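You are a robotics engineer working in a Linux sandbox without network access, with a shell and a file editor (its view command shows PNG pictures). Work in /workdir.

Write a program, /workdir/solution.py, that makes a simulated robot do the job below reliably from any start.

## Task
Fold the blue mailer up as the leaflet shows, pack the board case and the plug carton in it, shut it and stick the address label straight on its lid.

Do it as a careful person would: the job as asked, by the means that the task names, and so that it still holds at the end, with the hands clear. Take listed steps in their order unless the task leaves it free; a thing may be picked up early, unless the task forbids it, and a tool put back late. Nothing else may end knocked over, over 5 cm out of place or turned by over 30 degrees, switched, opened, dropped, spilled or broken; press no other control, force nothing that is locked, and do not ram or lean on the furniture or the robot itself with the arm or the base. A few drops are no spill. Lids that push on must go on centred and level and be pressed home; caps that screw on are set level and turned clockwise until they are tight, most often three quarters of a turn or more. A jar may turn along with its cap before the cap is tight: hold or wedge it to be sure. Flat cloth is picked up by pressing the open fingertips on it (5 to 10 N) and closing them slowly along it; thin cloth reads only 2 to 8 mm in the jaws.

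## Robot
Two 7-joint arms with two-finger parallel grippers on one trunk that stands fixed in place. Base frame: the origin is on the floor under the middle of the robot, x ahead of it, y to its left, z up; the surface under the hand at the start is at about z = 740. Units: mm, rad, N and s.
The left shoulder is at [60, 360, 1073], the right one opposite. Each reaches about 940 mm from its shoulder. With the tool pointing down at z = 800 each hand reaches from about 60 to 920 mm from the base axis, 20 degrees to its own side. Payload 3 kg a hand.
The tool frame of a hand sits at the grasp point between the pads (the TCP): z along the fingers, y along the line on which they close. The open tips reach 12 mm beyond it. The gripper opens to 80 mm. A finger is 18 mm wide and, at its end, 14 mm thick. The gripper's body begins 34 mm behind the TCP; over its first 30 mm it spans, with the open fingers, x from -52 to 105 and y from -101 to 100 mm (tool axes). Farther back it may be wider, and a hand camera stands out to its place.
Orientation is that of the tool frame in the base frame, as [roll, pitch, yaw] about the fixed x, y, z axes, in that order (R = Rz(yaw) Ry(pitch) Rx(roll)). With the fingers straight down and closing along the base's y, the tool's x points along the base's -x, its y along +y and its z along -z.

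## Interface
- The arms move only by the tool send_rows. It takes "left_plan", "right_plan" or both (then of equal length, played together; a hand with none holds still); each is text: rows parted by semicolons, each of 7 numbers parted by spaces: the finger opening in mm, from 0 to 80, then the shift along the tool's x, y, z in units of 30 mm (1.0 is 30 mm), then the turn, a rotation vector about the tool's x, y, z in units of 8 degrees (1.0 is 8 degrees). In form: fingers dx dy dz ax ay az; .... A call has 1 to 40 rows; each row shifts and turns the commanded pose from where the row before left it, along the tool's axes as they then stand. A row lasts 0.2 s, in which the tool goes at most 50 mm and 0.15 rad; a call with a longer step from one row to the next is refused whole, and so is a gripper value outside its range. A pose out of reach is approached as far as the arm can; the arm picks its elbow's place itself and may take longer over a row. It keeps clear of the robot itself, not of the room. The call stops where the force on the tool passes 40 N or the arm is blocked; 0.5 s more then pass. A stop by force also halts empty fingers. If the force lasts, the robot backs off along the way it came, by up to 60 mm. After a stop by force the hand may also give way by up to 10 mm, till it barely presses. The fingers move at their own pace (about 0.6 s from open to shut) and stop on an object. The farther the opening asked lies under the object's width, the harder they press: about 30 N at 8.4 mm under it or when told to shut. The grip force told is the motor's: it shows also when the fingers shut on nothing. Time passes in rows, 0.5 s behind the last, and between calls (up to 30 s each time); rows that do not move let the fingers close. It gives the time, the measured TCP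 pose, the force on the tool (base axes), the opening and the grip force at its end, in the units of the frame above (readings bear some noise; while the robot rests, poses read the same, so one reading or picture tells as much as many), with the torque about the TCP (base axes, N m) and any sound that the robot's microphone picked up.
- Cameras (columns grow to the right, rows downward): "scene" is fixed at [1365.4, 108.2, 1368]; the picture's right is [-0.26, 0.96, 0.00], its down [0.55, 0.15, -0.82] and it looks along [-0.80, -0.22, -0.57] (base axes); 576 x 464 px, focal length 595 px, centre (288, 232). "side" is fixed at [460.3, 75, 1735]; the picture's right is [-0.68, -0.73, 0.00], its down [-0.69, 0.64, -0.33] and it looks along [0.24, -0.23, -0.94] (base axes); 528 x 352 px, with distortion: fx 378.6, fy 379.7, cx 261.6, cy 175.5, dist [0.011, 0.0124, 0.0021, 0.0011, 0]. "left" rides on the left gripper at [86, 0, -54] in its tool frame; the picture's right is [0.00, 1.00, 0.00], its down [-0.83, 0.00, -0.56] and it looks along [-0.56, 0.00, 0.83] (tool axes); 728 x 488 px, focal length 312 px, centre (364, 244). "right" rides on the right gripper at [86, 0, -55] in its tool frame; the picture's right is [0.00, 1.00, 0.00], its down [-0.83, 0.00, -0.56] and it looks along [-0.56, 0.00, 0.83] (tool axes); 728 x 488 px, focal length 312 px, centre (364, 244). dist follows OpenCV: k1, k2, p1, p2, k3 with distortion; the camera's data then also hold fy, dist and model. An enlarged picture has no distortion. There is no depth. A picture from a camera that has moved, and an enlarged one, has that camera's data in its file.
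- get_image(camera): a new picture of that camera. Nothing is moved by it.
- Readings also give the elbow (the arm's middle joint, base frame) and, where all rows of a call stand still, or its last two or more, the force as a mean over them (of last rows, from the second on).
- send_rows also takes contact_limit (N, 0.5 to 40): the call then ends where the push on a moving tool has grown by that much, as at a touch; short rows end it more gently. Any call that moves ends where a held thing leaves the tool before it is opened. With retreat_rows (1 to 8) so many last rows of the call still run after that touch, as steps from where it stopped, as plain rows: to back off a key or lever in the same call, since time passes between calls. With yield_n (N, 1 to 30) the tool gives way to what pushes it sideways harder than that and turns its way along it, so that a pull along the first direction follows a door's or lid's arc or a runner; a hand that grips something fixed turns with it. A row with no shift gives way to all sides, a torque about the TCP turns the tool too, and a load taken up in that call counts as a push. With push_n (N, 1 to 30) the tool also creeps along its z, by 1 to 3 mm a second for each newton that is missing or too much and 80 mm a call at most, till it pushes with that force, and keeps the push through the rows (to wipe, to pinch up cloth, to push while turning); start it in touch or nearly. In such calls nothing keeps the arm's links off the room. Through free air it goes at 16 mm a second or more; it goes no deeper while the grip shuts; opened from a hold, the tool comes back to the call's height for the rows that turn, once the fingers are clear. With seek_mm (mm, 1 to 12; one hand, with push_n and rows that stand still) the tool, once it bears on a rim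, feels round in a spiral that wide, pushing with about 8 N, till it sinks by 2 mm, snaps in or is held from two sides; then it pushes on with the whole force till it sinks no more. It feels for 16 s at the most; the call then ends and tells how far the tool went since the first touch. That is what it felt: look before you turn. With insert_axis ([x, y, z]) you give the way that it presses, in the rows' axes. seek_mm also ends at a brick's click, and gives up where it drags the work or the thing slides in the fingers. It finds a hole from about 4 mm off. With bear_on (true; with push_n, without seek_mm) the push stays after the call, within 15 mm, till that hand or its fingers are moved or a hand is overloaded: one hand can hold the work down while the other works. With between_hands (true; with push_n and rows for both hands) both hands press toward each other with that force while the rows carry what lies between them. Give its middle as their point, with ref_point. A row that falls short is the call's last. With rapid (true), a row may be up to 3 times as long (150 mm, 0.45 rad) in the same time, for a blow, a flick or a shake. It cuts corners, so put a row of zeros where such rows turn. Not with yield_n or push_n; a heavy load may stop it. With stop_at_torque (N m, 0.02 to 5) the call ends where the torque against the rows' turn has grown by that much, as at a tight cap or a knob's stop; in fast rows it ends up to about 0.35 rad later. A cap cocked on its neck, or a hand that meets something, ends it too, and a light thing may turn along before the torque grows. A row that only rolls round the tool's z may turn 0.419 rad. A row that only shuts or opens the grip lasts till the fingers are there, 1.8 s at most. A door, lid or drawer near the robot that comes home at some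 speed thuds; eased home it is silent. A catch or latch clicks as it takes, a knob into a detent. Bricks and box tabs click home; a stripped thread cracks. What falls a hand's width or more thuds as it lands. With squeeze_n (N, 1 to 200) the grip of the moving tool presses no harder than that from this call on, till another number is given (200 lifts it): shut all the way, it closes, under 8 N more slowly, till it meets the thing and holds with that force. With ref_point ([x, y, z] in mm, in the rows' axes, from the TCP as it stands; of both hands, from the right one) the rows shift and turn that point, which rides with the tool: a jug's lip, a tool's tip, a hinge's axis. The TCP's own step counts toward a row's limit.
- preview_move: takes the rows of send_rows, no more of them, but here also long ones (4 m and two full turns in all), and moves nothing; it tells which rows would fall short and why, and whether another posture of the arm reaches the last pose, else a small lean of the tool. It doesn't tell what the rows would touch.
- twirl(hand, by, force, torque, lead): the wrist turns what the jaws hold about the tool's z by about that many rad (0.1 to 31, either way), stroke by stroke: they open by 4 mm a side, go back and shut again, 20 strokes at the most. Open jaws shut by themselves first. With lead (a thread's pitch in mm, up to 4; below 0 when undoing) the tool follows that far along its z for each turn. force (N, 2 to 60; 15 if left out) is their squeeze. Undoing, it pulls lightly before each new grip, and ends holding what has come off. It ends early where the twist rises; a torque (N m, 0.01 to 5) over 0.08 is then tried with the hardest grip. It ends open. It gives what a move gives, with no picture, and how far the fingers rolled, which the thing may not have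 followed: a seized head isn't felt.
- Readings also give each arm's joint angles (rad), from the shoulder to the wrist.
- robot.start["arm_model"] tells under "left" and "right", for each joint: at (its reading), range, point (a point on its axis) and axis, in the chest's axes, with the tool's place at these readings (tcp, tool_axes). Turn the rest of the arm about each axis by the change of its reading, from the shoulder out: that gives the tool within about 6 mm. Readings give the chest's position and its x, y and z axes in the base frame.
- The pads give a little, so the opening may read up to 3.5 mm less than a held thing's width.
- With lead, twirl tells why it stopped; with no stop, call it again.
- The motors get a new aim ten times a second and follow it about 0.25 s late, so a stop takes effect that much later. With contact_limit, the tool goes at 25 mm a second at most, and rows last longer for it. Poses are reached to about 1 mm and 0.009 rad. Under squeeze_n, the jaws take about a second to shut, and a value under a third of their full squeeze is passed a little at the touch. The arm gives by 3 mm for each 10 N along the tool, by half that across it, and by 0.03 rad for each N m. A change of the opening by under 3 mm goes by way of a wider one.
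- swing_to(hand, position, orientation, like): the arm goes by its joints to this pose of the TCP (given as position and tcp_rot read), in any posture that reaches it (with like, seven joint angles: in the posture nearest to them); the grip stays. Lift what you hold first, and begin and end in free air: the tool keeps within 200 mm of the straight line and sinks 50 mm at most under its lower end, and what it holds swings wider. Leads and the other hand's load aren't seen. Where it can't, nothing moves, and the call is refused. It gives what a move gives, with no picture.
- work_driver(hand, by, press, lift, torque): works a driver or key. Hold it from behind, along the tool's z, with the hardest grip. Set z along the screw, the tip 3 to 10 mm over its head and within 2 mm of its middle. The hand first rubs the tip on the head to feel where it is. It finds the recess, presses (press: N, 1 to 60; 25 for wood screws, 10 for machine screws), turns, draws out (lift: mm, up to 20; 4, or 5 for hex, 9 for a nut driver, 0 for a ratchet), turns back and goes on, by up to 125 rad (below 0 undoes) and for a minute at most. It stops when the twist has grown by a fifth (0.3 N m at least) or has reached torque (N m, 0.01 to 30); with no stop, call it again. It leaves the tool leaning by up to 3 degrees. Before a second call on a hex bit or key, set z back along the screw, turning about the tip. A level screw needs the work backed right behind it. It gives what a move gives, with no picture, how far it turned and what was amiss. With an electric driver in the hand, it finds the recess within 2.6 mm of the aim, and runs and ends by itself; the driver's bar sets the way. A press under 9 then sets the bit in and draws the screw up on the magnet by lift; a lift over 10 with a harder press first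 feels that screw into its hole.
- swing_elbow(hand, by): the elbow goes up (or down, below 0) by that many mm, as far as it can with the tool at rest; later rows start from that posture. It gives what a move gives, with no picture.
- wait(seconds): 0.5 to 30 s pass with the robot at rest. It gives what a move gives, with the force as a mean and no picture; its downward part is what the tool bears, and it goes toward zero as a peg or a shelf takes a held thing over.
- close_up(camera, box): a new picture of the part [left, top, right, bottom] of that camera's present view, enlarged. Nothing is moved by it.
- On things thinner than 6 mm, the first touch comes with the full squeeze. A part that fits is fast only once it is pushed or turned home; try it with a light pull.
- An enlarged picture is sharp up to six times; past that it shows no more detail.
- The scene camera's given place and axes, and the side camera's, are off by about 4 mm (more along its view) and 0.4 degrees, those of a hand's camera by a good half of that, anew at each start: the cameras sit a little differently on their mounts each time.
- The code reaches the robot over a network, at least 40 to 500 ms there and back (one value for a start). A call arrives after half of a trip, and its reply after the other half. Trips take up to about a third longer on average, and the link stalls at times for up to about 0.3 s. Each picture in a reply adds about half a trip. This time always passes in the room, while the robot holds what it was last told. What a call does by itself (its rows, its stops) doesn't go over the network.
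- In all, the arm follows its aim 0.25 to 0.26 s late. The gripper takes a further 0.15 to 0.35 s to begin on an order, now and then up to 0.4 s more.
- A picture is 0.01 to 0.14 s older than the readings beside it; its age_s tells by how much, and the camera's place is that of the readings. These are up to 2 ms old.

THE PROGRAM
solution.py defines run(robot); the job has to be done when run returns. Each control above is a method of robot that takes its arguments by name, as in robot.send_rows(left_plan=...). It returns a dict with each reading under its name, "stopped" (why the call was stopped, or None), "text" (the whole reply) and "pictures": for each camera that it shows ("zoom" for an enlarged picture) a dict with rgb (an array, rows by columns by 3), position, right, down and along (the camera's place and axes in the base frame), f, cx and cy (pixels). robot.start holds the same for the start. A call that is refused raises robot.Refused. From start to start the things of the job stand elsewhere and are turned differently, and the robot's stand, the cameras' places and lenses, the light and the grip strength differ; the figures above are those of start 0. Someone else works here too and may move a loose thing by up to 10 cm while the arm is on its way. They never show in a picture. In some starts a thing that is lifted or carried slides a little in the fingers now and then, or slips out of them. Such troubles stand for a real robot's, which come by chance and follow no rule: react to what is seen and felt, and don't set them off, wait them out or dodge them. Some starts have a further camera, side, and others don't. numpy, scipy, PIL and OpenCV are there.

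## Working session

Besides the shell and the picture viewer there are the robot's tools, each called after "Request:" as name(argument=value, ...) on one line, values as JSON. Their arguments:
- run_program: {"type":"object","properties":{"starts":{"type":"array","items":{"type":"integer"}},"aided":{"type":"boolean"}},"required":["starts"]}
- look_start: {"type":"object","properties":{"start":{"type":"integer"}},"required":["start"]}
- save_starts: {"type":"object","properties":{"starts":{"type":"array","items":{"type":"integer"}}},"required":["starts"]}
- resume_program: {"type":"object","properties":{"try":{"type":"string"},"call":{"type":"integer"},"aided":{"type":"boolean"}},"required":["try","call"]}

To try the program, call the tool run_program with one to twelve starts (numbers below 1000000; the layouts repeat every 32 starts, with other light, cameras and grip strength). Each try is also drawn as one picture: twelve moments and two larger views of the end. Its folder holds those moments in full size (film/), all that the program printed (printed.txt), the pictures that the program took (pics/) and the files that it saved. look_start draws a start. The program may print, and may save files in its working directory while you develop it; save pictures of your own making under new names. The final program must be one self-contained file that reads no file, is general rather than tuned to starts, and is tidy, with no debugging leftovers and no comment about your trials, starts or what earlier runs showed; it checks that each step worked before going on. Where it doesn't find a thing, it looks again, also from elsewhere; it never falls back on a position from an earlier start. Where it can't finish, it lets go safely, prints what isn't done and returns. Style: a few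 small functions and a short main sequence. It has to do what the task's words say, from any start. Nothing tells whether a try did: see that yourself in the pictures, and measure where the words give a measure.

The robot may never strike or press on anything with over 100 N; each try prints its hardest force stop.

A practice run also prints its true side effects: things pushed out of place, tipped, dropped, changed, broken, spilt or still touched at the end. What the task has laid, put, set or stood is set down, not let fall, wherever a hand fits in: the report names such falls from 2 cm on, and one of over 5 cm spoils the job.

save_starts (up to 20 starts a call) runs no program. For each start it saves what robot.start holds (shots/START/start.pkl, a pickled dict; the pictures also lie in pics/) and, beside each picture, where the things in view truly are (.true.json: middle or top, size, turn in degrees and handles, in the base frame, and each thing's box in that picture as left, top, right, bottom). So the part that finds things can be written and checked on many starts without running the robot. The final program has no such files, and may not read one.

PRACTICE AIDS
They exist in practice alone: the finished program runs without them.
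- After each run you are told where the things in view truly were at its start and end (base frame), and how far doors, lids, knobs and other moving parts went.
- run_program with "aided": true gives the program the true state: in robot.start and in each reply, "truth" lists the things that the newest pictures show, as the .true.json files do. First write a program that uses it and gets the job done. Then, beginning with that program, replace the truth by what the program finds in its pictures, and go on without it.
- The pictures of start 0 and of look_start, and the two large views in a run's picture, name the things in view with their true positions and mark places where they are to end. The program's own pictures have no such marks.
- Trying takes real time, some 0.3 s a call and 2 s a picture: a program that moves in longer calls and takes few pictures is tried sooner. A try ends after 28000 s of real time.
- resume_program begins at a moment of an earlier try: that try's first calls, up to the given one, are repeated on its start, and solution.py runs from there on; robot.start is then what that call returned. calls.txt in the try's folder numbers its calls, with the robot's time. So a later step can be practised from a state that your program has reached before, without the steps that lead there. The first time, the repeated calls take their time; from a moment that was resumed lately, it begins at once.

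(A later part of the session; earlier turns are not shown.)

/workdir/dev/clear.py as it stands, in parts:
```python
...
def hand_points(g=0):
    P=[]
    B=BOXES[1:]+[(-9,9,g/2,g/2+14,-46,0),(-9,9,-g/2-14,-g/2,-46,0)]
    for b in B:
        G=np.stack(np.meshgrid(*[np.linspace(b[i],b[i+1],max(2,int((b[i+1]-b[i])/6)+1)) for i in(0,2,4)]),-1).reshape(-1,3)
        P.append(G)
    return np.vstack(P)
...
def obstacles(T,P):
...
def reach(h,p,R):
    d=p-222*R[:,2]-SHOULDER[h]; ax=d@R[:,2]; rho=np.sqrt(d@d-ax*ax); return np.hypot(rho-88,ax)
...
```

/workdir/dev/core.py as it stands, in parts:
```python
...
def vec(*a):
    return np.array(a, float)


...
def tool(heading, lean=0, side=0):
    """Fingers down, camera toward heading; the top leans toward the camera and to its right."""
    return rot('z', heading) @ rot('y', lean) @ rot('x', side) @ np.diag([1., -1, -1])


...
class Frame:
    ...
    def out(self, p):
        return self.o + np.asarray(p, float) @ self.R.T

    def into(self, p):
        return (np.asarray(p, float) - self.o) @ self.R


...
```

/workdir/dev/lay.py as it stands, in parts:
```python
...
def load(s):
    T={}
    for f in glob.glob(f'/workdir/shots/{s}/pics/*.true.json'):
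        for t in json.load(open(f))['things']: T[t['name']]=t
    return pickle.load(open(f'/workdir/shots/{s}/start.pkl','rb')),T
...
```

View /workdir/dev/a.png

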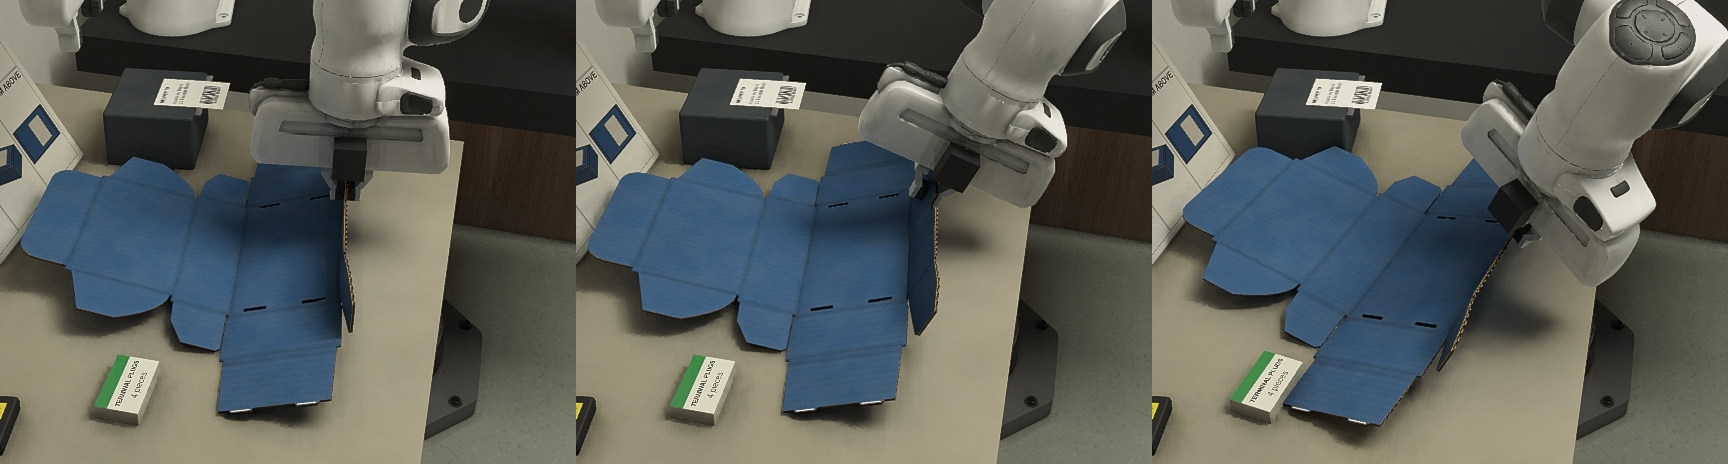

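```bash
cd /workdir && cat dev/core.py && cat dev/job.py && cat dev/dbg.py && cat dev/e2.py && cat mk lg
```

```text
import numpy as np
from scipy.spatial.transform import Rotation

HANDS = ('left', 'right')
SHOULDER = {'left': np.array([60., 360, 1073]), 'right': np.array([60., -360, 1073])}
TIP = 12.0          # the fingertips reach this far beyond the TCP
FINGER = 14.0       # thickness of a finger
GIVE = np.array([.4, .4, .28])      # mm that an arm gives for each newton


def vec(*a):
    return np.array(a, float)


def sin(a):
    return np.sin(np.radians(a))


def cos(a):
    return np.cos(np.radians(a))


def rot(axis, a):
    return Rotation.from_euler(axis, a, degrees=True).as_matrix()


def tool(heading, lean=0, side=0):
    """Fingers down, camera toward heading; the top leans toward the camera and to its right."""
    return rot('z', heading) @ rot('y', lean) @ rot('x', side) @ np.diag([1., -1, -1])


def split(hand, p, R):
    """Heading (in the wrist's range, so that it can be interpolated) and tilt of a tool pose."""
    axis = np.cross([0, 0, 1], -R[:, 2])
    tilt = axis / (np.linalg.norm(axis) + 1e-12) * np.arctan2(np.linalg.norm(axis), -R[2, 2])
    x = Rotation.from_rotvec(-tilt).apply(R[:, 0])
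    back = SHOULDER[hand] - (p - 220 * R[:, 2])
    low = np.degrees(np.arctan2(back[1], back[0])) % 360 - (225 if hand == 'left' else 135)
    return (np.degrees(np.arctan2(x[1], x[0])) - low) % 360 + low, tilt


class Frame:
    def __init__(self, origin, yaw):
        self.o, self.yaw, self.R = vec(*origin), yaw, rot('z', yaw)

    def out(self, p):
        return self.o + np.asarray(p, float) @ self.R.T

    def into(self, p):
        return (np.asarray(p, float) - self.o) @ self.R


class Arms:
    """Both arms. A pose is (point midway between the fingertips, orientation, opening) in self.frame."""

    def __init__(self, robot):
        self.robot = robot
        self.frame = Frame((0, 0, 0), 0)
        self.now = robot.start if 'left_position' in robot.start else robot.wait(seconds=0.5)
        self.aim = {h: (*self.measured(h), self.now[h + '_grip_width']) for h in HANDS}

    def measured(self, hand):
        R = Rotation.from_euler('xyz', self.now[hand + '_tcp_rot']).as_matrix()
        return vec(*self.now[hand + '_position']) + TIP * R[:, 2], R

    def tip(self, hand):
        return self.frame.into(self.measured(hand)[0])

    def goal(self, hand):
        return self.frame.into(self.aim[hand][0])

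    def facing(self, hand):
        return self.frame.R.T @ self.aim[hand][1]

    def force(self, hand):
        return vec(*self.now[hand + '_wrist_force']) @ self.frame.R

    def width(self, hand):
        return self.now[hand + '_grip_width']

    def steps(self, hand, way, step, turn):
        p0, R0, g0 = self.aim[hand]
        out = []
        for p, R, g in ((*w, None, None, None)[:3] for w in way):
            p = p0 if p is None else self.frame.out(p)
            R = R0 if R is None else self.frame.R @ R
            g = g0 if g is None else g
            (h0, t0), (h1, t1) = split(hand, p0, R0), split(hand, p, R)
            swing = abs(h1 - h0) + np.degrees(np.linalg.norm(t1 - t0))
            n = int(max(np.linalg.norm(p - p0) / step, swing / turn)) + 1
            for k in np.arange(1, n + 1) / n:
                Q = Rotation.from_rotvec(t0 + k * (t1 - t0)).as_matrix() @ tool(h0 + k * (h1 - h0))
                out.append((p0 + k * (p - p0), Q, g))
            p0, R0, g0 = p, R, g
        return out

    def plan(self, hand, poses):
        rows = []
        for (p0, R0, _), (p, R, g) in zip([self.aim[hand]] + poses, poses):
            shift = R0.T @ (p - TIP * R[:, 2] - p0 + TIP * R0[:, 2]) / 30
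            turn = Rotation.from_matrix(R0.T @ R).as_rotvec(degrees=True) / 8
            rows.append(' '.join(f'{x:.5f}' for x in (np.clip(g, 0, 80), *shift, *turn)))
        return ';'.join(rows)

    def move(self, ways, step=40, turn=8, **options):
        """Takes each hand through its list of poses; returns why it was stopped, or None."""
        poses = {h: self.steps(h, way, step, turn) for h, way in ways.items()}
        n = max(map(len, poses.values()))
        for i in range(0, n, 40):
            part = {h: (p + p[-1:] * n)[i:min(n, i + 40)] for h, p in poses.items()}
            self.now = self.robot.send_rows(**{h + '_plan': self.plan(h, p) for h, p in part.items()}, **options)
            self.aim.update({h: p[-1] for h, p in part.items()})
            if self.now['stopped']:
                self.aim = {h: (*self.measured(h), self.aim[h][2]) for h in HANDS}
                return self.now['stopped']
            for h in part:
                if h + ' hand out of reach' in self.now['text']:
                    self.aim[h] = (*self.measured(h), self.aim[h][2])
        return None

    def go(self, hand, *way, **options):
        return self.move({hand: way}, **options)

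    def bear(self, hand, force, axes=(1, 1, 1), tries=4, tolerance=2.0):
        """Shifts the hand's aim until it feels that force along the given axes."""
        for _ in range(tries):
            excess = (self.force(hand) - force) * axes
            if np.linalg.norm(excess) < tolerance:
                return True
            self.go(hand, (self.goal(hand) + excess * GIVE,), (), ())
        return False


HINGE_X, HINGE_Y, HINGE_Z = 93.3, 56.3, 1.5
UP = vec(0, 0, 1)
STILL = ((),) * 3


def stand(arms, hand):
    """Lowers the fingertips until they just touch the table."""
    arms.go(hand, ((*arms.goal(hand)[:2], 0.5),), *STILL, step=3)
    arms.bear(hand, 3 * UP, axes=UP, tolerance=1.6, tries=6)
    arms.go(hand, (arms.goal(hand) + (arms.force(hand)[2] - .5) * GIVE * UP,))


def press(arms, hand, height, force):
    arms.go(hand, ((*arms.goal(hand)[:2], height - force * GIVE[2]),), *STILL, step=4)
    arms.bear(hand, force * UP, tolerance=3)


def lift_edge(arms, hand, out, radius, push, angle, lean=0.0):
    """Raises a flat panel by rubbing its edge upward. The hand stands on the table 5 mm outside the edge.
    The first stroke only leaves the edge standing clear of the table; the second takes it higher up the finger."""
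    foot, R = arms.goal(hand), arms.facing(hand)

    def arc(rest, a, slack=0.0):
        tip = Rotation.from_rotvec(np.cross(UP, out) * lean * max(0, a - 15), degrees=True).as_matrix()
        turn = radius * ((cos(a) - cos(rest)) * out + (sin(a) - sin(rest)) * UP)
        return corner + turn + FINGER * tip @ out + slack * out, tip @ R
    for rest, top in ((0, 29), (4, angle)):
        arms.go(hand, (foot - 6 * out,), *STILL, step=3)
        arms.bear(hand, push * out, axes=abs(out), tolerance=1.2, tries=6)
        corner = arms.goal(hand) - FINGER * out
        arms.go(hand, *[arc(rest, a) for a in np.linspace(rest, top, int(top / 4))], step=12)
        if not rest:
            arms.go(hand, *[arc(0, 29 - 3 * k, k) for k in range(1, 8)], (foot + 3 * UP + 3 * out, R), (foot,), step=12)


def crease_back(arms, holder, worker):
    arms.move({worker: [((55, 134, 60), tool(180, 0, 2), 0), ((55, 134, 8),), *STILL],
               holder: [((-20, -74, 60), tool(-90, 22), 60), ((-20, -74, 12),), *STILL]})
    stand(arms, worker)
    press(arms, holder, 5.5, 14)
    lift_edge(arms, worker, vec(0, 1, 0), 170.8, 5, 84, lean=.4)
    arms.go(worker, ((55, 60, 150),), ((55, 140, 120),), ((58, 150, 60), tool(180, 0, 2)))
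    arms.go(holder, ((-20, -80, 30),), ((0, -80, 100), tool(-90, 14)), ((0, 8, 100),), ((0, 8, 12),), step=15)


def raise_front(arms, holder, worker):
    def behind(a, r=46):
        R = tool(180, 0, 35)
        return vec(62, HINGE_Y + r * cos(a), HINGE_Z + r * sin(a)) + FINGER * vec(0, cos(35), -sin(35)), R
    arms.go(worker, ((60, 134, 8),), *STILL)
    stand(arms, worker)
    press(arms, holder, 4.5, 16)
    lift_edge(arms, worker, vec(0, 1, 0), 58.2, 9, 96, lean=.4)
    arms.go(worker, behind(80), behind(60, 55), behind(40, 62), step=8)
    arms.go(holder, ((0, 8, 12),), ((0, -32, 12), tool(-90, 9)), *STILL, step=10)
    press(arms, holder, 4, 14)
    arms.go(worker, *[behind(a) for a in np.linspace(55, 156, 20)], *STILL, step=6)
    arms.go(worker, *[behind(a) for a in range(140, 59, -10)], ((60, 125, 90),))
    arms.go(holder, ((0, -28, 30), tool(-90)), ((0, -28, 200),), ((0, -200, 260),))


def pinch_front(arms, hand, side, x=45):
    R = tool(90 - 90 * side)
    arms.go(hand, ((side * x, 62, 90), R, 44), ((side * x, 60, 27),), *STILL)
    arms.go(hand, ((side * x, HINGE_Y, 27), R, 0), *STILL)


def carry(arms, hand, target, lift=32, tilt=24):
    """Takes the box, held by its front wall, to the target frame; its rear is raised to clear the feeder."""
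    p, R = arms.goal(hand), arms.facing(hand)
    start, way = arms.frame, []
    for k in np.linspace(0, 1, 10):
        f = Frame(start.o + k * (target.o - start.o), start.yaw + k * (target.yaw - start.yaw))
        way.append((target.into(f.out(p + lift * UP)), target.R.T @ f.R @ rot('x', -tilt) @ R))
    arms.frame = target
    arms.go(hand, *way, (p + 20 * UP, R), (p,), step=15, turn=5)


def raise_back(arms, holder, worker, side):
    """The holder presses on the side panel while the worker swings the lid, and with it the back wall, forward."""
    def behind(a, r=196, off=10):
        return -side * 30, -HINGE_Y - r * cos(a) - off * sin(a), HINGE_Z + r * sin(a) - off * cos(a)
    arms.move({holder: [((side * 192, 0, 120), tool(90 - 90 * side, 10), 60), ((side * 192, 0, 12),), *STILL],
               worker: [((-side * 60, 0, 200),), ((-side * 30, -275, 200), tool(-90), 0), ((-side * 30, -275, 88),)]})
    press(arms, holder, 4.2, 12)
    arms.go(worker, ((-side * 30, -245, 92),), *[(behind(a),) for a in np.linspace(36, 120, 20)], step=16)
    for a in (130, 136, 142, 148):
        arms.go(worker, (behind(a),), (), ())
    arms.go(worker, *[(behind(a),) for a in np.linspace(140, 65, 12)], ((-side * 30, -190, 260),), step=25)

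# ---------------------------------------------------------------- development only
import sys, time, pickle, json
np.set_printoptions(precision=1,suppress=True,linewidth=200)
LOG=open('log.txt','w')
def log(*a): print(*a,file=LOG,flush=True)
SHORT={'front wall':'F','back wall':'B','lid':'L','tuck flap':'T','left lid wing':'wl','right lid wing':'wr','left back ear':'ebl','right back ear':'ebr','left front ear':'efl','right front ear':'efr','left outer wall':'Ol','right outer wall':'Or','left wall top':'Tl','right wall top':'Tr','left inner wall':'Il','right inner wall':'Ir'}
TRUE={}
class Spy:
    def __init__(s,robot):
        s.robot=robot; s.start=robot.start; s.Refused=robot.Refused; s.n=0; s.arms=None; s.last={}; s.eat(robot.start)
    def eat(s,r):
        for t in r.get('truth') or []: TRUE[SHORT.get(t['name'].replace('blue mailer ',''),t['name'])]=t
    def truth(s,full=False):
        o=[]
        for n,t in sorted(TRUE.items()):
            if n in SHORT.values():
                v=f"{t['now']:.0f}".replace('-0','0')
                if (full and v!='0') or abs(float(v)-float(s.last.get(n,0)))>1: o.append(f'{n}={v}'); s.last[n]=v
            elif n in('blue mailer','board case','plug carton','address label'):
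                v=f"{[int(x) for x in t['centre']]}/{(t['yaw']+360)%360-180:.0f}/{t['tilt']}".replace(' ','')
                if v!=s.last.get(n): o.append(n.split()[1][0].upper()+v); s.last[n]=v
        return ' '.join(o)
    def __getattr__(s,name):
        def call(**k):
            f=sys._getframe(1); tags=[]
            while f and f.f_code.co_name!='run' and len(tags)<9:
                if f.f_code.co_name not in('move','go','<lambda>','<listcomp>','<dictcomp>'): tags.append(f.f_code.co_name)
                f=f.f_back
            r=getattr(s.robot,name)(**k); s.n+=1; s.eat(r); a=s.arms
            t=f"#{s.n} {'<'.join(tags[:2])} "
            if name=='send_rows' and a:
                a.now=r; t+=f"t{r['time']:.0f} "
                for h in HANDS:
                    if h+'_plan' in k: t+=f"{h[0].upper()}{a.tip(h)} g{a.width(h):.0f} f{a.force(h)} "
                    elif np.linalg.norm(a.force(h))>2.5: t+=f"f{h[0]}{np.round(a.force(h)).astype(int)} "
                extra=[l for l in r['text'].split('\n') if not l.startswith(('time','left_','right_','chest','left joints','right joints')) and l!=r['stopped']]
                t=' '.join(t.split()).replace('[ ','[')+' '+s.truth()+' '+(r['stopped'] or '')+' '+' | '.join(extra)[:200]
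            else: t+=name+' '+str(k.get('camera',''))+' '+s.truth()
            log(t); return r
        return call
def begin(robot):
    spy=Spy(robot); a=Arms(spy); spy.arms=a
    if 'blue mailer' not in TRUE: spy.get_image(camera='scene')
    if 'blue mailer' in TRUE: a.frame=true_frame()
    return a
def true_frame():
    t=TRUE['blue mailer']; return Frame((*t['centre'][:2],740),(t['yaw']+360)%360-180)
def ang(k): return TRUE[k]['now']
def snap(a,cam='scene',size=200,at=(0,0,40)):
    """enlarged picture around a point of the box frame"""
    if cam in HANDS: return a.robot.get_image(camera=cam)
    c=CAMS.get(cam) or a.robot.get_image(camera=cam)['pictures'][cam]; CAMS[cam]=c
    d=a.frame.out(at)-c['position']; z=d@c['along']; u=c['cx']+c['f']*(d@c['right'])/z; v=c['cy']+c['f']*(d@c['down'])/z; w=size*c['f']/z
    H,W=c['rgb'].shape[:2]
    return a.robot.close_up(camera=cam,box=[int(max(0,u-w)),int(max(0,v-.8*w)),int(min(W,u+w)),int(min(H,v+.8*w))])
CAMS={}
def run(robot):
    a=begin(robot); a.frame=Frame((618.7,-42.3,740),8.6)
    crease_back(a,'right','left')
    raise_front(a,'right','left')
    pinch_front(a,'left',-1)
    carry(a,'left',Frame(a.frame.out((0,25,0)),a.frame.yaw-90))
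    a.go('left',(None,None,44),(),(),((-45,60,100),))
    snap(a,size=300)
    raise_back(a,'right','left',1)
    snap(a,size=300)
#!/bin/bash
cd /workdir; cat dev/core.py dev/job.py dev/dbg.py dev/$1.py > solution.py; python3 -m py_compile solution.py
#!/bin/bash
cat $(ls -d /workdir/runs/* | tail -1)/log.txt | sed 's/the force on the tool changed by as much.*/touch/; s/stops so far.*//' | cut -c1-${1:-200}
```

View /workdir/start0/pics/000_scene.png

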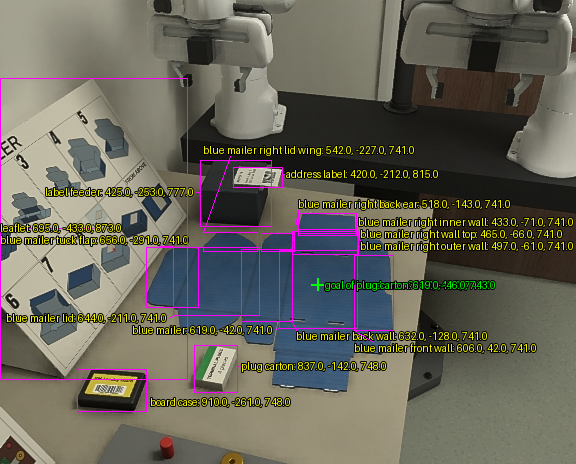

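```bash
cd /workdir && cat dev/clear.py dev/lay.py dev/mont.py; cat runs/021_start0/log.txt | cut -c1-170 | sed -n 36,50p; python3 - <<'E'
import json
for t in json.load(open('shots/0/pics/000_scene.true.json')) if True else []:
    pass
E
ls shots/0 shots/0/pics
```

```text
import sys; sys.path.insert(0,'/workdir/dev')
from lay import *
from core import *
BOXES=[(-9,9,-14,14,-46,0),(-18,18,-101,101,-112,-46),(-52,-30,-13,13,-94,-54),(72,106,-13,13,-96,-57),(-44,44,-44,44,-187,-120)]
def hand_points(g=0):
    P=[]
    B=BOXES[1:]+[(-9,9,g/2,g/2+14,-46,0),(-9,9,-g/2-14,-g/2,-46,0)]
    for b in B:
        G=np.stack(np.meshgrid(*[np.linspace(b[i],b[i+1],max(2,int((b[i+1]-b[i])/6)+1)) for i in(0,2,4)]),-1).reshape(-1,3)
        P.append(G)
    return np.vstack(P)
def boxdist(P,c,size,yaw):
    q=np.abs((P-c)@rot('z',yaw))-np.array(size)/2
    return (np.linalg.norm(np.maximum(q,0),axis=1)+np.minimum(q.max(1),0)).min()
def obstacles(T,P):
    o={}
    lab=T['address label']
    fd=T.get('label feeder') or dict(centre=vec(*lab['centre'][:2],777)+rot('z',lab['yaw'])@vec(0,41,0),size=[120,118,75],yaw=lab['yaw'])
    for k,t in(('fd',fd),('lab',lab),('B',T['board case']),('P',T['plug carton'])): o[k]=boxdist(P,vec(*t['centre']),t['size'],t['yaw'])
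    if 'leaflet' in T:
        L=T['leaflet']; q=(P-vec(*L['centre'][:2],740))@rot('z',L['yaw']+180); w,h=L['size'][1],L['size'][2]
        n=vec(0,h,w)/np.hypot(w,h); d=(q-vec(0,w/2,0))@n; d=np.where(np.abs(q[:,0])<215,d,np.maximum(d,np.abs(q[:,0])-210)); o['lf']=d.min()
    return o
def reach(h,p,R):
    d=p-222*R[:,2]-SHOULDER[h]; ax=d@R[:,2]; rho=np.sqrt(d@d-ax*ax); return np.hypot(rho-88,ax)
if __name__=='__main__':
  H=hand_points()
  for s in range(32):
    d,T=load(s); m=T['blue mailer']; F=Frame((*m['centre'][:2],740),m['yaw']+180); t=f'{s:2d} '
    for name,p,R in(('far',(108,-226,0),tool(20)),('near',(-108,-226,0),tool(-20)),('out',(150,-185,0),tool(-90)),('tuck',(0,-294,0),tool(0))):
        o=obstacles(T,F.out(vec(*p)+H@R.T)); k=min(o,key=o.get)
        t+=f"{name} {k}{o[k]:4.0f} r{reach('right',F.out(p),F.R@R):.0f} | "
    print(t,'floor R',int(reach('right',F.out((0,-22,3)),F.R@tool(-90,22))),'L',int(reach('left',F.out((45,134,0)),F.R@tool(180))))
import pickle, json, glob, numpy as np, cv2
def load(s):
    T={}
    for f in glob.glob(f'/workdir/shots/{s}/pics/*.true.json'):
        for t in json.load(open(f))['things']: T[t['name']]=t
    return pickle.load(open(f'/workdir/shots/{s}/start.pkl','rb')),T
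def proj(c,P):
    d=P-c['position']; z=d@c['along']; x=d@c['right']/z; y=d@c['down']/z
    if 'dist' in c:
        k1,k2,p1,p2,k3=c['dist']; r=x*x+y*y; k=1+k1*r+k2*r*r+k3*r**3
        x,y=x*k+2*p1*x*y+p2*(r+2*x*x),y*k+p1*(r+2*y*y)+2*p2*x*y
    return np.stack([np.where(z>1,c['cx']+c['f']*x,-1e4),c['cy']+c.get('fy',c['f'])*y],-1)
if __name__=='__main__':
  tiles=[]
  for s in range(32):
    d,T=load(s); m=T['blue mailer']; a=np.radians(m['yaw']+180)
    ex=np.array([np.cos(a),np.sin(a),0]);ey=np.array([-np.sin(a),np.cos(a),0]);o=np.array(m['centre'])
    f=lambda n:np.round([(np.array(T[n]['centre'])-o)@e for e in(ex,ey)]).astype(int).tolist() if n in T else None
    gap=None
    if 'leaflet' in T:
        L=T['leaflet'];b=np.radians(L['yaw']+180);n=np.array([-np.sin(b),np.cos(b),0])
        gap=int((o-275*ey-np.array(L['centre']))@n-96)
    print(s,'gap',gap,'lab',f('address label'),'B',f('board case'),'P',f('plug carton'),end=' | ' if s%2==0 else '\n')
    X,Y=np.meshgrid(np.arange(100,1050,3.),np.arange(750,-560,-3.))
    u=proj(d['pictures']['side'],np.stack([X,Y,740+0*X],-1)).astype('f4')
    im=cv2.remap(d['pictures']['side']['rgb'][...,::-1].copy(),u[...,0],u[...,1],cv2.INTER_LINEAR)
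    cv2.putText(im,str(s),(5,20),0,.7,(0,0,255),2)
    if s in(0,1,4,7,9,12,14,18,27,30): tiles.append(im)
  cv2.imwrite('/workdir/dev/a.png',np.vstack([np.hstack(tiles[:5]),np.hstack(tiles[5:])]))
import sys
from PIL import Image
out=sys.argv[1]; cols=int(sys.argv[2]); fs=sys.argv[3:]
ims=[Image.open(f).convert('RGB') for f in fs]
w=max(i.width for i in ims);h=max(i.height for i in ims)
W=Image.new('RGB',(w*cols,h*((len(ims)+cols-1)//cols)))
for k,i in enumerate(ims): W.paste(i,(w*(k%cols),h*(k//cols)))
W.save(out)
#36 bear<lift_edge t70 L[61.1 126.5 0.6] g0 f[-0. 7.9 2.4] fr[-2 -1 17]   
#37 lift_edge<raise_front t76 L[60.1 59.2 48.7] g0 f[-1.2 2.6 -2. ] fr[-2 -1 17] F=100  
#38 raise_front t79 L[60.8 115.3 34. ] g0 f[0.4 0.2 0.7] fr[-3 -1 18] F=50  
#39 raise_front t81 R[0.6 -32.4 13.5] g60 f[-0.4 0.1 -0.1]   
#40 press<raise_front t83 R[1. -33.3 4.4] g60 f[-2.9 -1.3 7.9] B=30  
#41 bear<press t85 R[1. -33.3 4.4] g60 f[0.8 -0.2 9.3]   
#42 bear<press t86 R[1. -33.3 4.4] g60 f[0.4 -0.4 10.6]   
#43 bear<press t87 R[1. -33.3 4.4] g60 f[-1.3 -0.7 13.3]   
#44 raise_front t93 L[61.9 29.2 20.5] g0 f[-9. 13.6 19. ] fr[1 0 12] F=148 Or=0 efl=-29 efr=-29  
#45 raise_front t96 L[58.9 124.2 90. ] g0 f[-0.1 -0.1 -0.1] fr[-1 -1 14] F=77 efl=-11 efr=-11  
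#46 raise_front t100 R[0.1 -200.7 261.1] g60 f[0.6 0.5 0.3]   
#47 pinch_front t102 L[-45.3 58.5 28.2] g44 f[0.3 0.6 0.2]   
#48 pinch_front t104 L[-44.5 55.5 27.6] g3 f[0.7 -0.5 1.1] F=90 M[620,-43,742]/9/0  
#49 carry t113 L[-39.9 61.7 39.2] g22 f[9.4 10.1 17.1] B=14 F=88 Or=10 M[687,-45,761]/-31/11 ebr=9 efr=-13 C[805,-225,748]/-18/0  
#50 t115 L[-43. 63.7 101.1] g44 f[-0.7 -0.5 -1.2] B=24 F=72 Or=0 M[689,-41,764]/-33/23 ebr=0 efr=-11  
shots/0:
pics
start.pkl

shots/0/pics:
000_left.json
000_left.png
000_left.true.json
000_right.json
000_right.png
000_right.true.json
000_scene.json
000_scene.png
000_scene.true.json
000_side.json
000_side.png
000_side.true.json
```

```bash
cd /workdir && cat > /tmp/c.py <<'E'
import sys; sys.path.insert(0,'/workdir/dev')
from clear import *
for s in range(32):
    d,T=load(s); m=T['blue mailer']; F=Frame((*m['centre'][:2],740),m['yaw']+180); t=f'{s:2d} '
    for name,h,g,p,R in(('a','left',0,(-185,35,3),tool(180,5,0)),('b','left',0,(-185,35,3),tool(180,5,15)),('c','left',40,(-180,0,3),tool(180,5,0)),('tuck','right',0,(0,-275,88),tool(-90,-10))):
        o=obstacles(T,F.out(vec(*p)+hand_points(g)@R.T)); k=min(o,key=o.get)
        t+=f"{name} {k}{o[k]:4.0f} r{reach(h,F.out(p),F.R@R):.0f} | "
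    f=lambda n:np.round(F.into(T[n]['centre'])[:2]).astype(int).tolist()
    print(t,np.round(F.o[:2]),round((F.yaw+180)%360-180),f('board case'),f('plug carton'))
E
python3 /tmp/c.py
```

```text
 0 a lab  29 r458 | b lab  44 r423 | c lab   2 r490 | tuck lf  37 r515 |  [619. -42.] 9 [253, -262] [200, -133]
 1 a lab 113 r352 | b lab 128 r331 | c lab  78 r377 | tuck fd  56 r401 |  [559.   6.] -7 [294, -211] [186, -227]
 2 a fd   0 r460 | b fd  11 r419 | c fd   5 r494 | tuck lf  55 r525 |  [586. -33.] 19 [174, -286] [282, 10]
 3 a lab 138 r374 | b lab 153 r361 | c lab 103 r393 | tuck fd  56 r401 |  [593.  -6.] -15 [286, -141] [240, 86]
 4 a lab  89 r408 | b lab 104 r400 | c lab  54 r423 | tuck lf  66 r414 |  [629. -22.] -20 [226, -141] [137, 153]
 5 a lab  40 r465 | b lab  47 r426 | c fd  28 r499 | tuck lf  64 r549 |  [609. -22.] 19 [137, -304] [194, -138]
 6 a lab 133 r411 | b lab 149 r406 | c lab  98 r425 | tuck fd  64 r409 |  [631. -26.] -22 [222, -124] [174, 136]
 7 a lab  75 r430 | b lab  90 r402 | c lab  40 r458 | tuck lf  51 r424 |  [585. -74.] -4 [239, -144] [251, 106]
 8 a lab  60 r411 | b lab  74 r384 | c fd  35 r438 | tuck lf  72 r494 |  [619.   4.] 2 [183, -232] [209, -118]
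 9 a lab  81 r493 | b lab  96 r465 | c lab  47 r521 | tuck lf  38 r442 |  [ 618. -139.] -7 [222, -93] [225, 120]
10 a lab 122 r423 | b lab 137 r402 | c lab  87 r446 | tuck lf  59 r478 |  [639. -13.] -6 [211, -185] [277, -83]
11 a lab  35 r420 | b lab  51 r384 | c lab  10 r452 | tuck lf  60 r488 |  [575. -16.] 12 [147, -263] [196, -117]
12 a lab 141 r359 | b lab 157 r337 | c lab 106 r383 | tuck fd  77 r452 |  [587.  36.] -3 [258, -273] [220, -139]
13 a lab 157 r381 | b lab 172 r370 | c lab 122 r398 | tuck fd  69 r440 |  [622.  23.] -14 [254, -203] [188, 101]
14 a lab  89 r373 | b lab 104 r334 | c lab  54 r407 | tuck fd  71 r672 |  [583. 178.] 39 [213, -204] [275, -82]
15 a lab  26 r470 | b lab  26 r428 | c lab   2 r504 | tuck lf  95 r585 |  [616.   3.] 25 [132, -249] [198, -158]
16 a lab   1 r491 | b lab   1 r454 | c fd -27 r524 | tuck lf  31 r438 |  [ 568. -140.] 4 [255, -166] [270, 80]
17 a lab  24 r447 | b lab  39 r420 | c lab   2 r474 | tuck lf  30 r419 |  [594. -97.] -7 [263, -120] [194, 131]
18 a lab   2 r247 | b lab   5 r221 | c fd -21 r279 | tuck lf  38 r769 |  [504. 377.] 50 [270, -118] [285, 57]
19 a lab 138 r372 | b lab 153 r357 | c lab 103 r392 | tuck fd  61 r434 |  [605.  19.] -11 [273, -119] [215, 103]
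20 a lab  59 r429 | b lab  75 r415 | c lab  25 r448 | tuck lf  34 r422 |  [628. -55.] -16 [233, -78] [156, 153]
21 a lab 101 r416 | b lab 116 r391 | c lab  66 r442 | tuck fd  94 r518 |  [644.  22.] 1 [222, -280] [240, -122]
22 a lab  61 r434 | b lab  71 r396 | c fd  45 r467 | tuck lf  94 r550 |  [602.  15.] 19 [180, -241] [212, -128]
23 a lab  71 r391 | b lab  87 r357 | c lab  39 r423 | tuck lf  88 r493 |  [572.  20.] 12 [167, -257] [242, -129]
24 a lab   2 r501 | b lab   1 r459 | c fd -27 r535 | tuck lf  41 r507 |  [588. -95.] 16 [209, -228] [232, -98]
25 a fd   0 r511 | b fd  15 r470 | c fd   1 r545 | tuck lf  72 r511 |  [ 596. -106.] 15 [153, -271] [266, -32]
26 a lab   2 r424 | b lab  16 r386 | c fd -10 r457 | tuck lf  28 r439 |  [540. -54.] 10 [262, -172] [296, 66]
27 a lab   4 r297 | b lab  13 r262 | c fd -15 r330 | tuck fd 102 r802 |  [508. 351.] 62 [142, -295] [290, -18]
28 a lab  23 r400 | b lab  38 r378 | c lab   2 r424 | tuck lf  45 r427 |  [598. -28.] -8 [203, -143] [201, 110]
29 a lab 110 r370 | b lab 125 r355 | c lab  75 r391 | tuck fd  62 r412 |  [591.   3.] -12 [242, -109] [180, 104]
30 a P 108 r583 | b P  94 r640 | c P 135 r549 | tuck fd 108 r387 |  [576. -63.] -109 [93, 270] [-89, 250]
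31 a fd   0 r536 | b lab   7 r495 | c fd  -5 r570 | tuck lf  79 r562 |  [639. -99.] 17 [133, -275] [231, -167]
```

```bash
cd /workdir
cat > dev/model.py <<'E'
import sys; sys.path.insert(0,'/workdir/dev')
from clear import *
def fill(poly,d=3):
    poly=np.array(poly,float); lo,hi=poly.min(0),poly.max(0)
    G=np.stack(np.meshgrid(np.arange(lo[0],hi[0],d),np.arange(lo[1],hi[1],d)),-1).reshape(-1,2)
    G=G[[cv2.pointPolygonTest(poly.astype('f4'),tuple(map(float,g)),False)>=0 for g in G]]
    E=np.vstack([np.linspace(a,b,int(np.linalg.norm(a-b)/d)+2) for a,b in zip(poly,np.roll(poly,1,0))])
    P=np.vstack([G,E]); return np.c_[P,np.full(len(P),1.5)]
def rect(x0,x1,y0,y1): return [(x0,y0),(x1,y0),(x1,y1),(x0,y1)]
PAN={'floor':(None,None,None,rect(-93,93,-56,56)),'F':('floor',(0,56.3),(1,0),rect(-89.5,89.5,56.3,114.5)),'B':('floor',(0,-56.3),(-1,0),rect(-89.5,89.5,-116,-56.3)),
 'L':('B',(0,-116),(-1,0),rect(-82,82,-225,-116)),'T':('L',(0,-225),(-1,0),rect(-76.5,76.5,-275,-225))}
for s,n in((1,'l'),(-1,'r')):
    PAN['ef'+n]=('F',(s*90,0),(0,-s),[(s*90,59),(s*141,59),(s*141,97),(s*116,110),(s*90,112)])
    PAN['eb'+n]=('B',(s*90,0),(0,-s),[(s*90,-59),(s*141,-59),(s*141,-97),(s*116,-110),(s*90,-112)])
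    PAN['w'+n]=('L',(s*82,0),(0,-s),[(s*82,-117),(s*105,-124),(s*123,-141),(s*131,-163),(s*131,-198),(s*82,-216)])
    PAN['O'+n]=('floor',(s*93.3,0),(0,-s),rect(s*93.3,s*152.4,-57,57))
    PAN['T'+n]=('O'+n,(s*152.4,0),(0,-s),rect(s*152.4,s*158.5,-54,54))
    PAN['I'+n]=('T'+n,(s*158.5,0),(0,-s),[(s*158.5,-53),(s*216,-50),(s*216,50),(s*158.5,53)])
PTS={k:fill(v[3]) for k,v in PAN.items()}
def box(**A):
    out={}
    for k in PAN:
        P=PTS[k]; j=k
        while PAN[j][0]:
            par,o,ax,_=PAN[j]; o=vec(*o,1.5)
            P=o+Rotation.from_rotvec(vec(*ax,0)*A.get(j,0),degrees=True).apply(P-o); j=par
        out[k]=P
    return out
def parts(g):
    return {'fing+':(-9,9,g/2,g/2+14,-24,0),'fing-':(-9,9,-g/2-14,-g/2,-24,0),'knuck+':(-10,10,g/2+2,g/2+25,-46,-30),'knuck-':(-10,10,-g/2-25,-g/2-2,-46,-30),'palm':(-18,18,-101,101,-112,-46),'block':(-52,-30,-13,13,-94,-54),'cam':(72,106,-13,13,-96,-57),'l7':(-44,44,-44,44,-187,-120),'wrist':(-58,58,-58,58,-330,-187)}
def gaps(p,R,g,things,skip=(),n=3):
    """smallest gaps between the hand's parts and named point clouds"""
    o=[]
    for k,P in things.items():
        Q=(P-vec(*p))@R
        for name,b in parts(g).items():
            if (name[:4],k) in skip or name[:4] in skip: continue
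            if name in('l7','wrist'):
                q=np.c_[np.hypot(Q[:,0],Q[:,1])-b[1],np.abs(Q[:,2]-(b[4]+b[5])/2)-(b[5]-b[4])/2]
            else:
                b=np.reshape(b,(3,2)); q=np.abs(Q-b.mean(1))-(b[:,1]-b[:,0])/2
            o.append(((np.linalg.norm(np.maximum(q,0),axis=1)+np.minimum(q.max(1),0)).min(),name,k))
    o.append(((vec(*p)+hand_points(g)[:-60]@R.T)[np.abs(hand_points(g)[:-60,2])>45][:,2].min(),'body','table'))
    return [(round(a),b,c) for a,b,c in sorted(o)[:n]]
E
cat > /tmp/c.py <<'E'
import sys; sys.path.insert(0,'/workdir/dev')
from model import *
L=[load(s)[1] for s in (2,15,16,18,24,25,26,27,31)]
Bs=[box(F=77,efl=-11,efr=-11,B=b) for b in (90,105,120,130,140,148)]
th={k:np.vstack([b[k] for b in Bs]) for k in ('F','efr','wr','L','T','ebr')}
for X,Y,h,l,g in [(-190,10,135,20,0),(-190,15,140,15,0),(-195,5,130,15,0),(-195,10,135,10,30),(-200,0,120,10,40),(-200,0,110,10,40)]:
    R=tool(h,l); p=vec(X,Y,3); o=[]
    for T in L:
        m=T['blue mailer']; F=Frame((*m['centre'][:2],740),m['yaw']+180); o.append(round(min(obstacles(T,F.out(p+hand_points(g)@R.T)).values())))
    print(X,Y,h,l,g,o,gaps(p,R,g,th))
E
python3 /tmp/c.py
```

```text
-190 10 135 20 0 [-8, 0, -1, 1, 9, -6, 24, 12, -10] [(4, 'palm', 'efr'), (11, 'palm', 'wr'), (20, 'body', 'table')]
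-190 15 140 15 0 [-11, 0, -3, 0, 1, -7, 16, 5, -11] [(8, 'palm', 'efr'), (14, 'palm', 'wr'), (27, 'block', 'wr')]
-195 5 130 15 0 [-12, -7, -4, 1, 9, -9, 22, 10, -13] [(-3, 'palm', 'wr'), (0, 'palm', 'efr'), (25, 'palm', 'F')]
-195 10 135 10 30 [-14, -4, -7, 0, 2, -11, 18, 3, -15] [(0, 'palm', 'efr'), (2, 'palm', 'wr'), (28, 'palm', 'F')]
-200 0 120 10 40 [-9, -13, 5, 8, 9, -7, 26, 16, -12] [(-16, 'palm', 'wr'), (1, 'palm', 'efr'), (27, 'palm', 'L')]
-200 0 110 10 40 [0, -8, 4, 13, 8, 0, 25, 25, 0] [(-18, 'palm', 'wr'), (12, 'palm', 'efr'), (20, 'palm', 'L')]
```

```bash
cd /workdir && cat > /tmp/c.py <<'E'
import sys; sys.path.insert(0,'/workdir/dev')
from model import *
from scipy.optimize import differential_evolution as de
L=[load(s)[1] for s in (2,15,16,18,24,25,26,27,31)]
Bs=[box(F=77,efl=-11,efr=-11,B=b) for b in (75,90,105,120,130,140,148)]
th={'a':np.vstack([b[k][::5] for b in Bs for k in ('wr','L','T','ebr')]+[Bs[0][k][::3] for k in('F','efr')])}
H=hand_points(0)[::3]
Fs=[Frame((*T['blue mailer']['centre'][:2],740),T['blue mailer']['yaw']+180) for T in L]
def f(x,show=False):
    X,Y,h,l,sd=x; R=tool(h,l,sd); p=vec(X,Y,3)
    o=[min(obstacles(T,F.out(p+H@R.T)).values()) for T,F in zip(L,Fs)]; g=gaps(p,R,0,th)
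    if show: print(np.round(x),np.round(o),g)
    return -min(min(o),g[0][0]+5)
for hb in((60,130),(130,230)):
    r=de(f,[(-205,-110),(-30,25),hb,(-30,30),(-28,28)],maxiter=14,popsize=8,seed=1,polish=False); f(r.x,True)
E
time python3 /tmp/c.py
```

```text
[-204.   17.   64.    4.  -22.] [15. 16. 21. 31. 30. 17. 44. 45. 15.] [(4, 'palm', 'a'), (6, 'body', 'table'), (45, 'cam', 'a')]
[-196.   21.  192.   -5.   19.] [26. 19. 13. 17. 14. 25. 22. 29. 22.] [(11, 'block', 'a'), (11, 'body', 'table'), (26, 'palm', 'a')]
real	0m36.308s
user	0m36.181s
sys	0m0.158s
```

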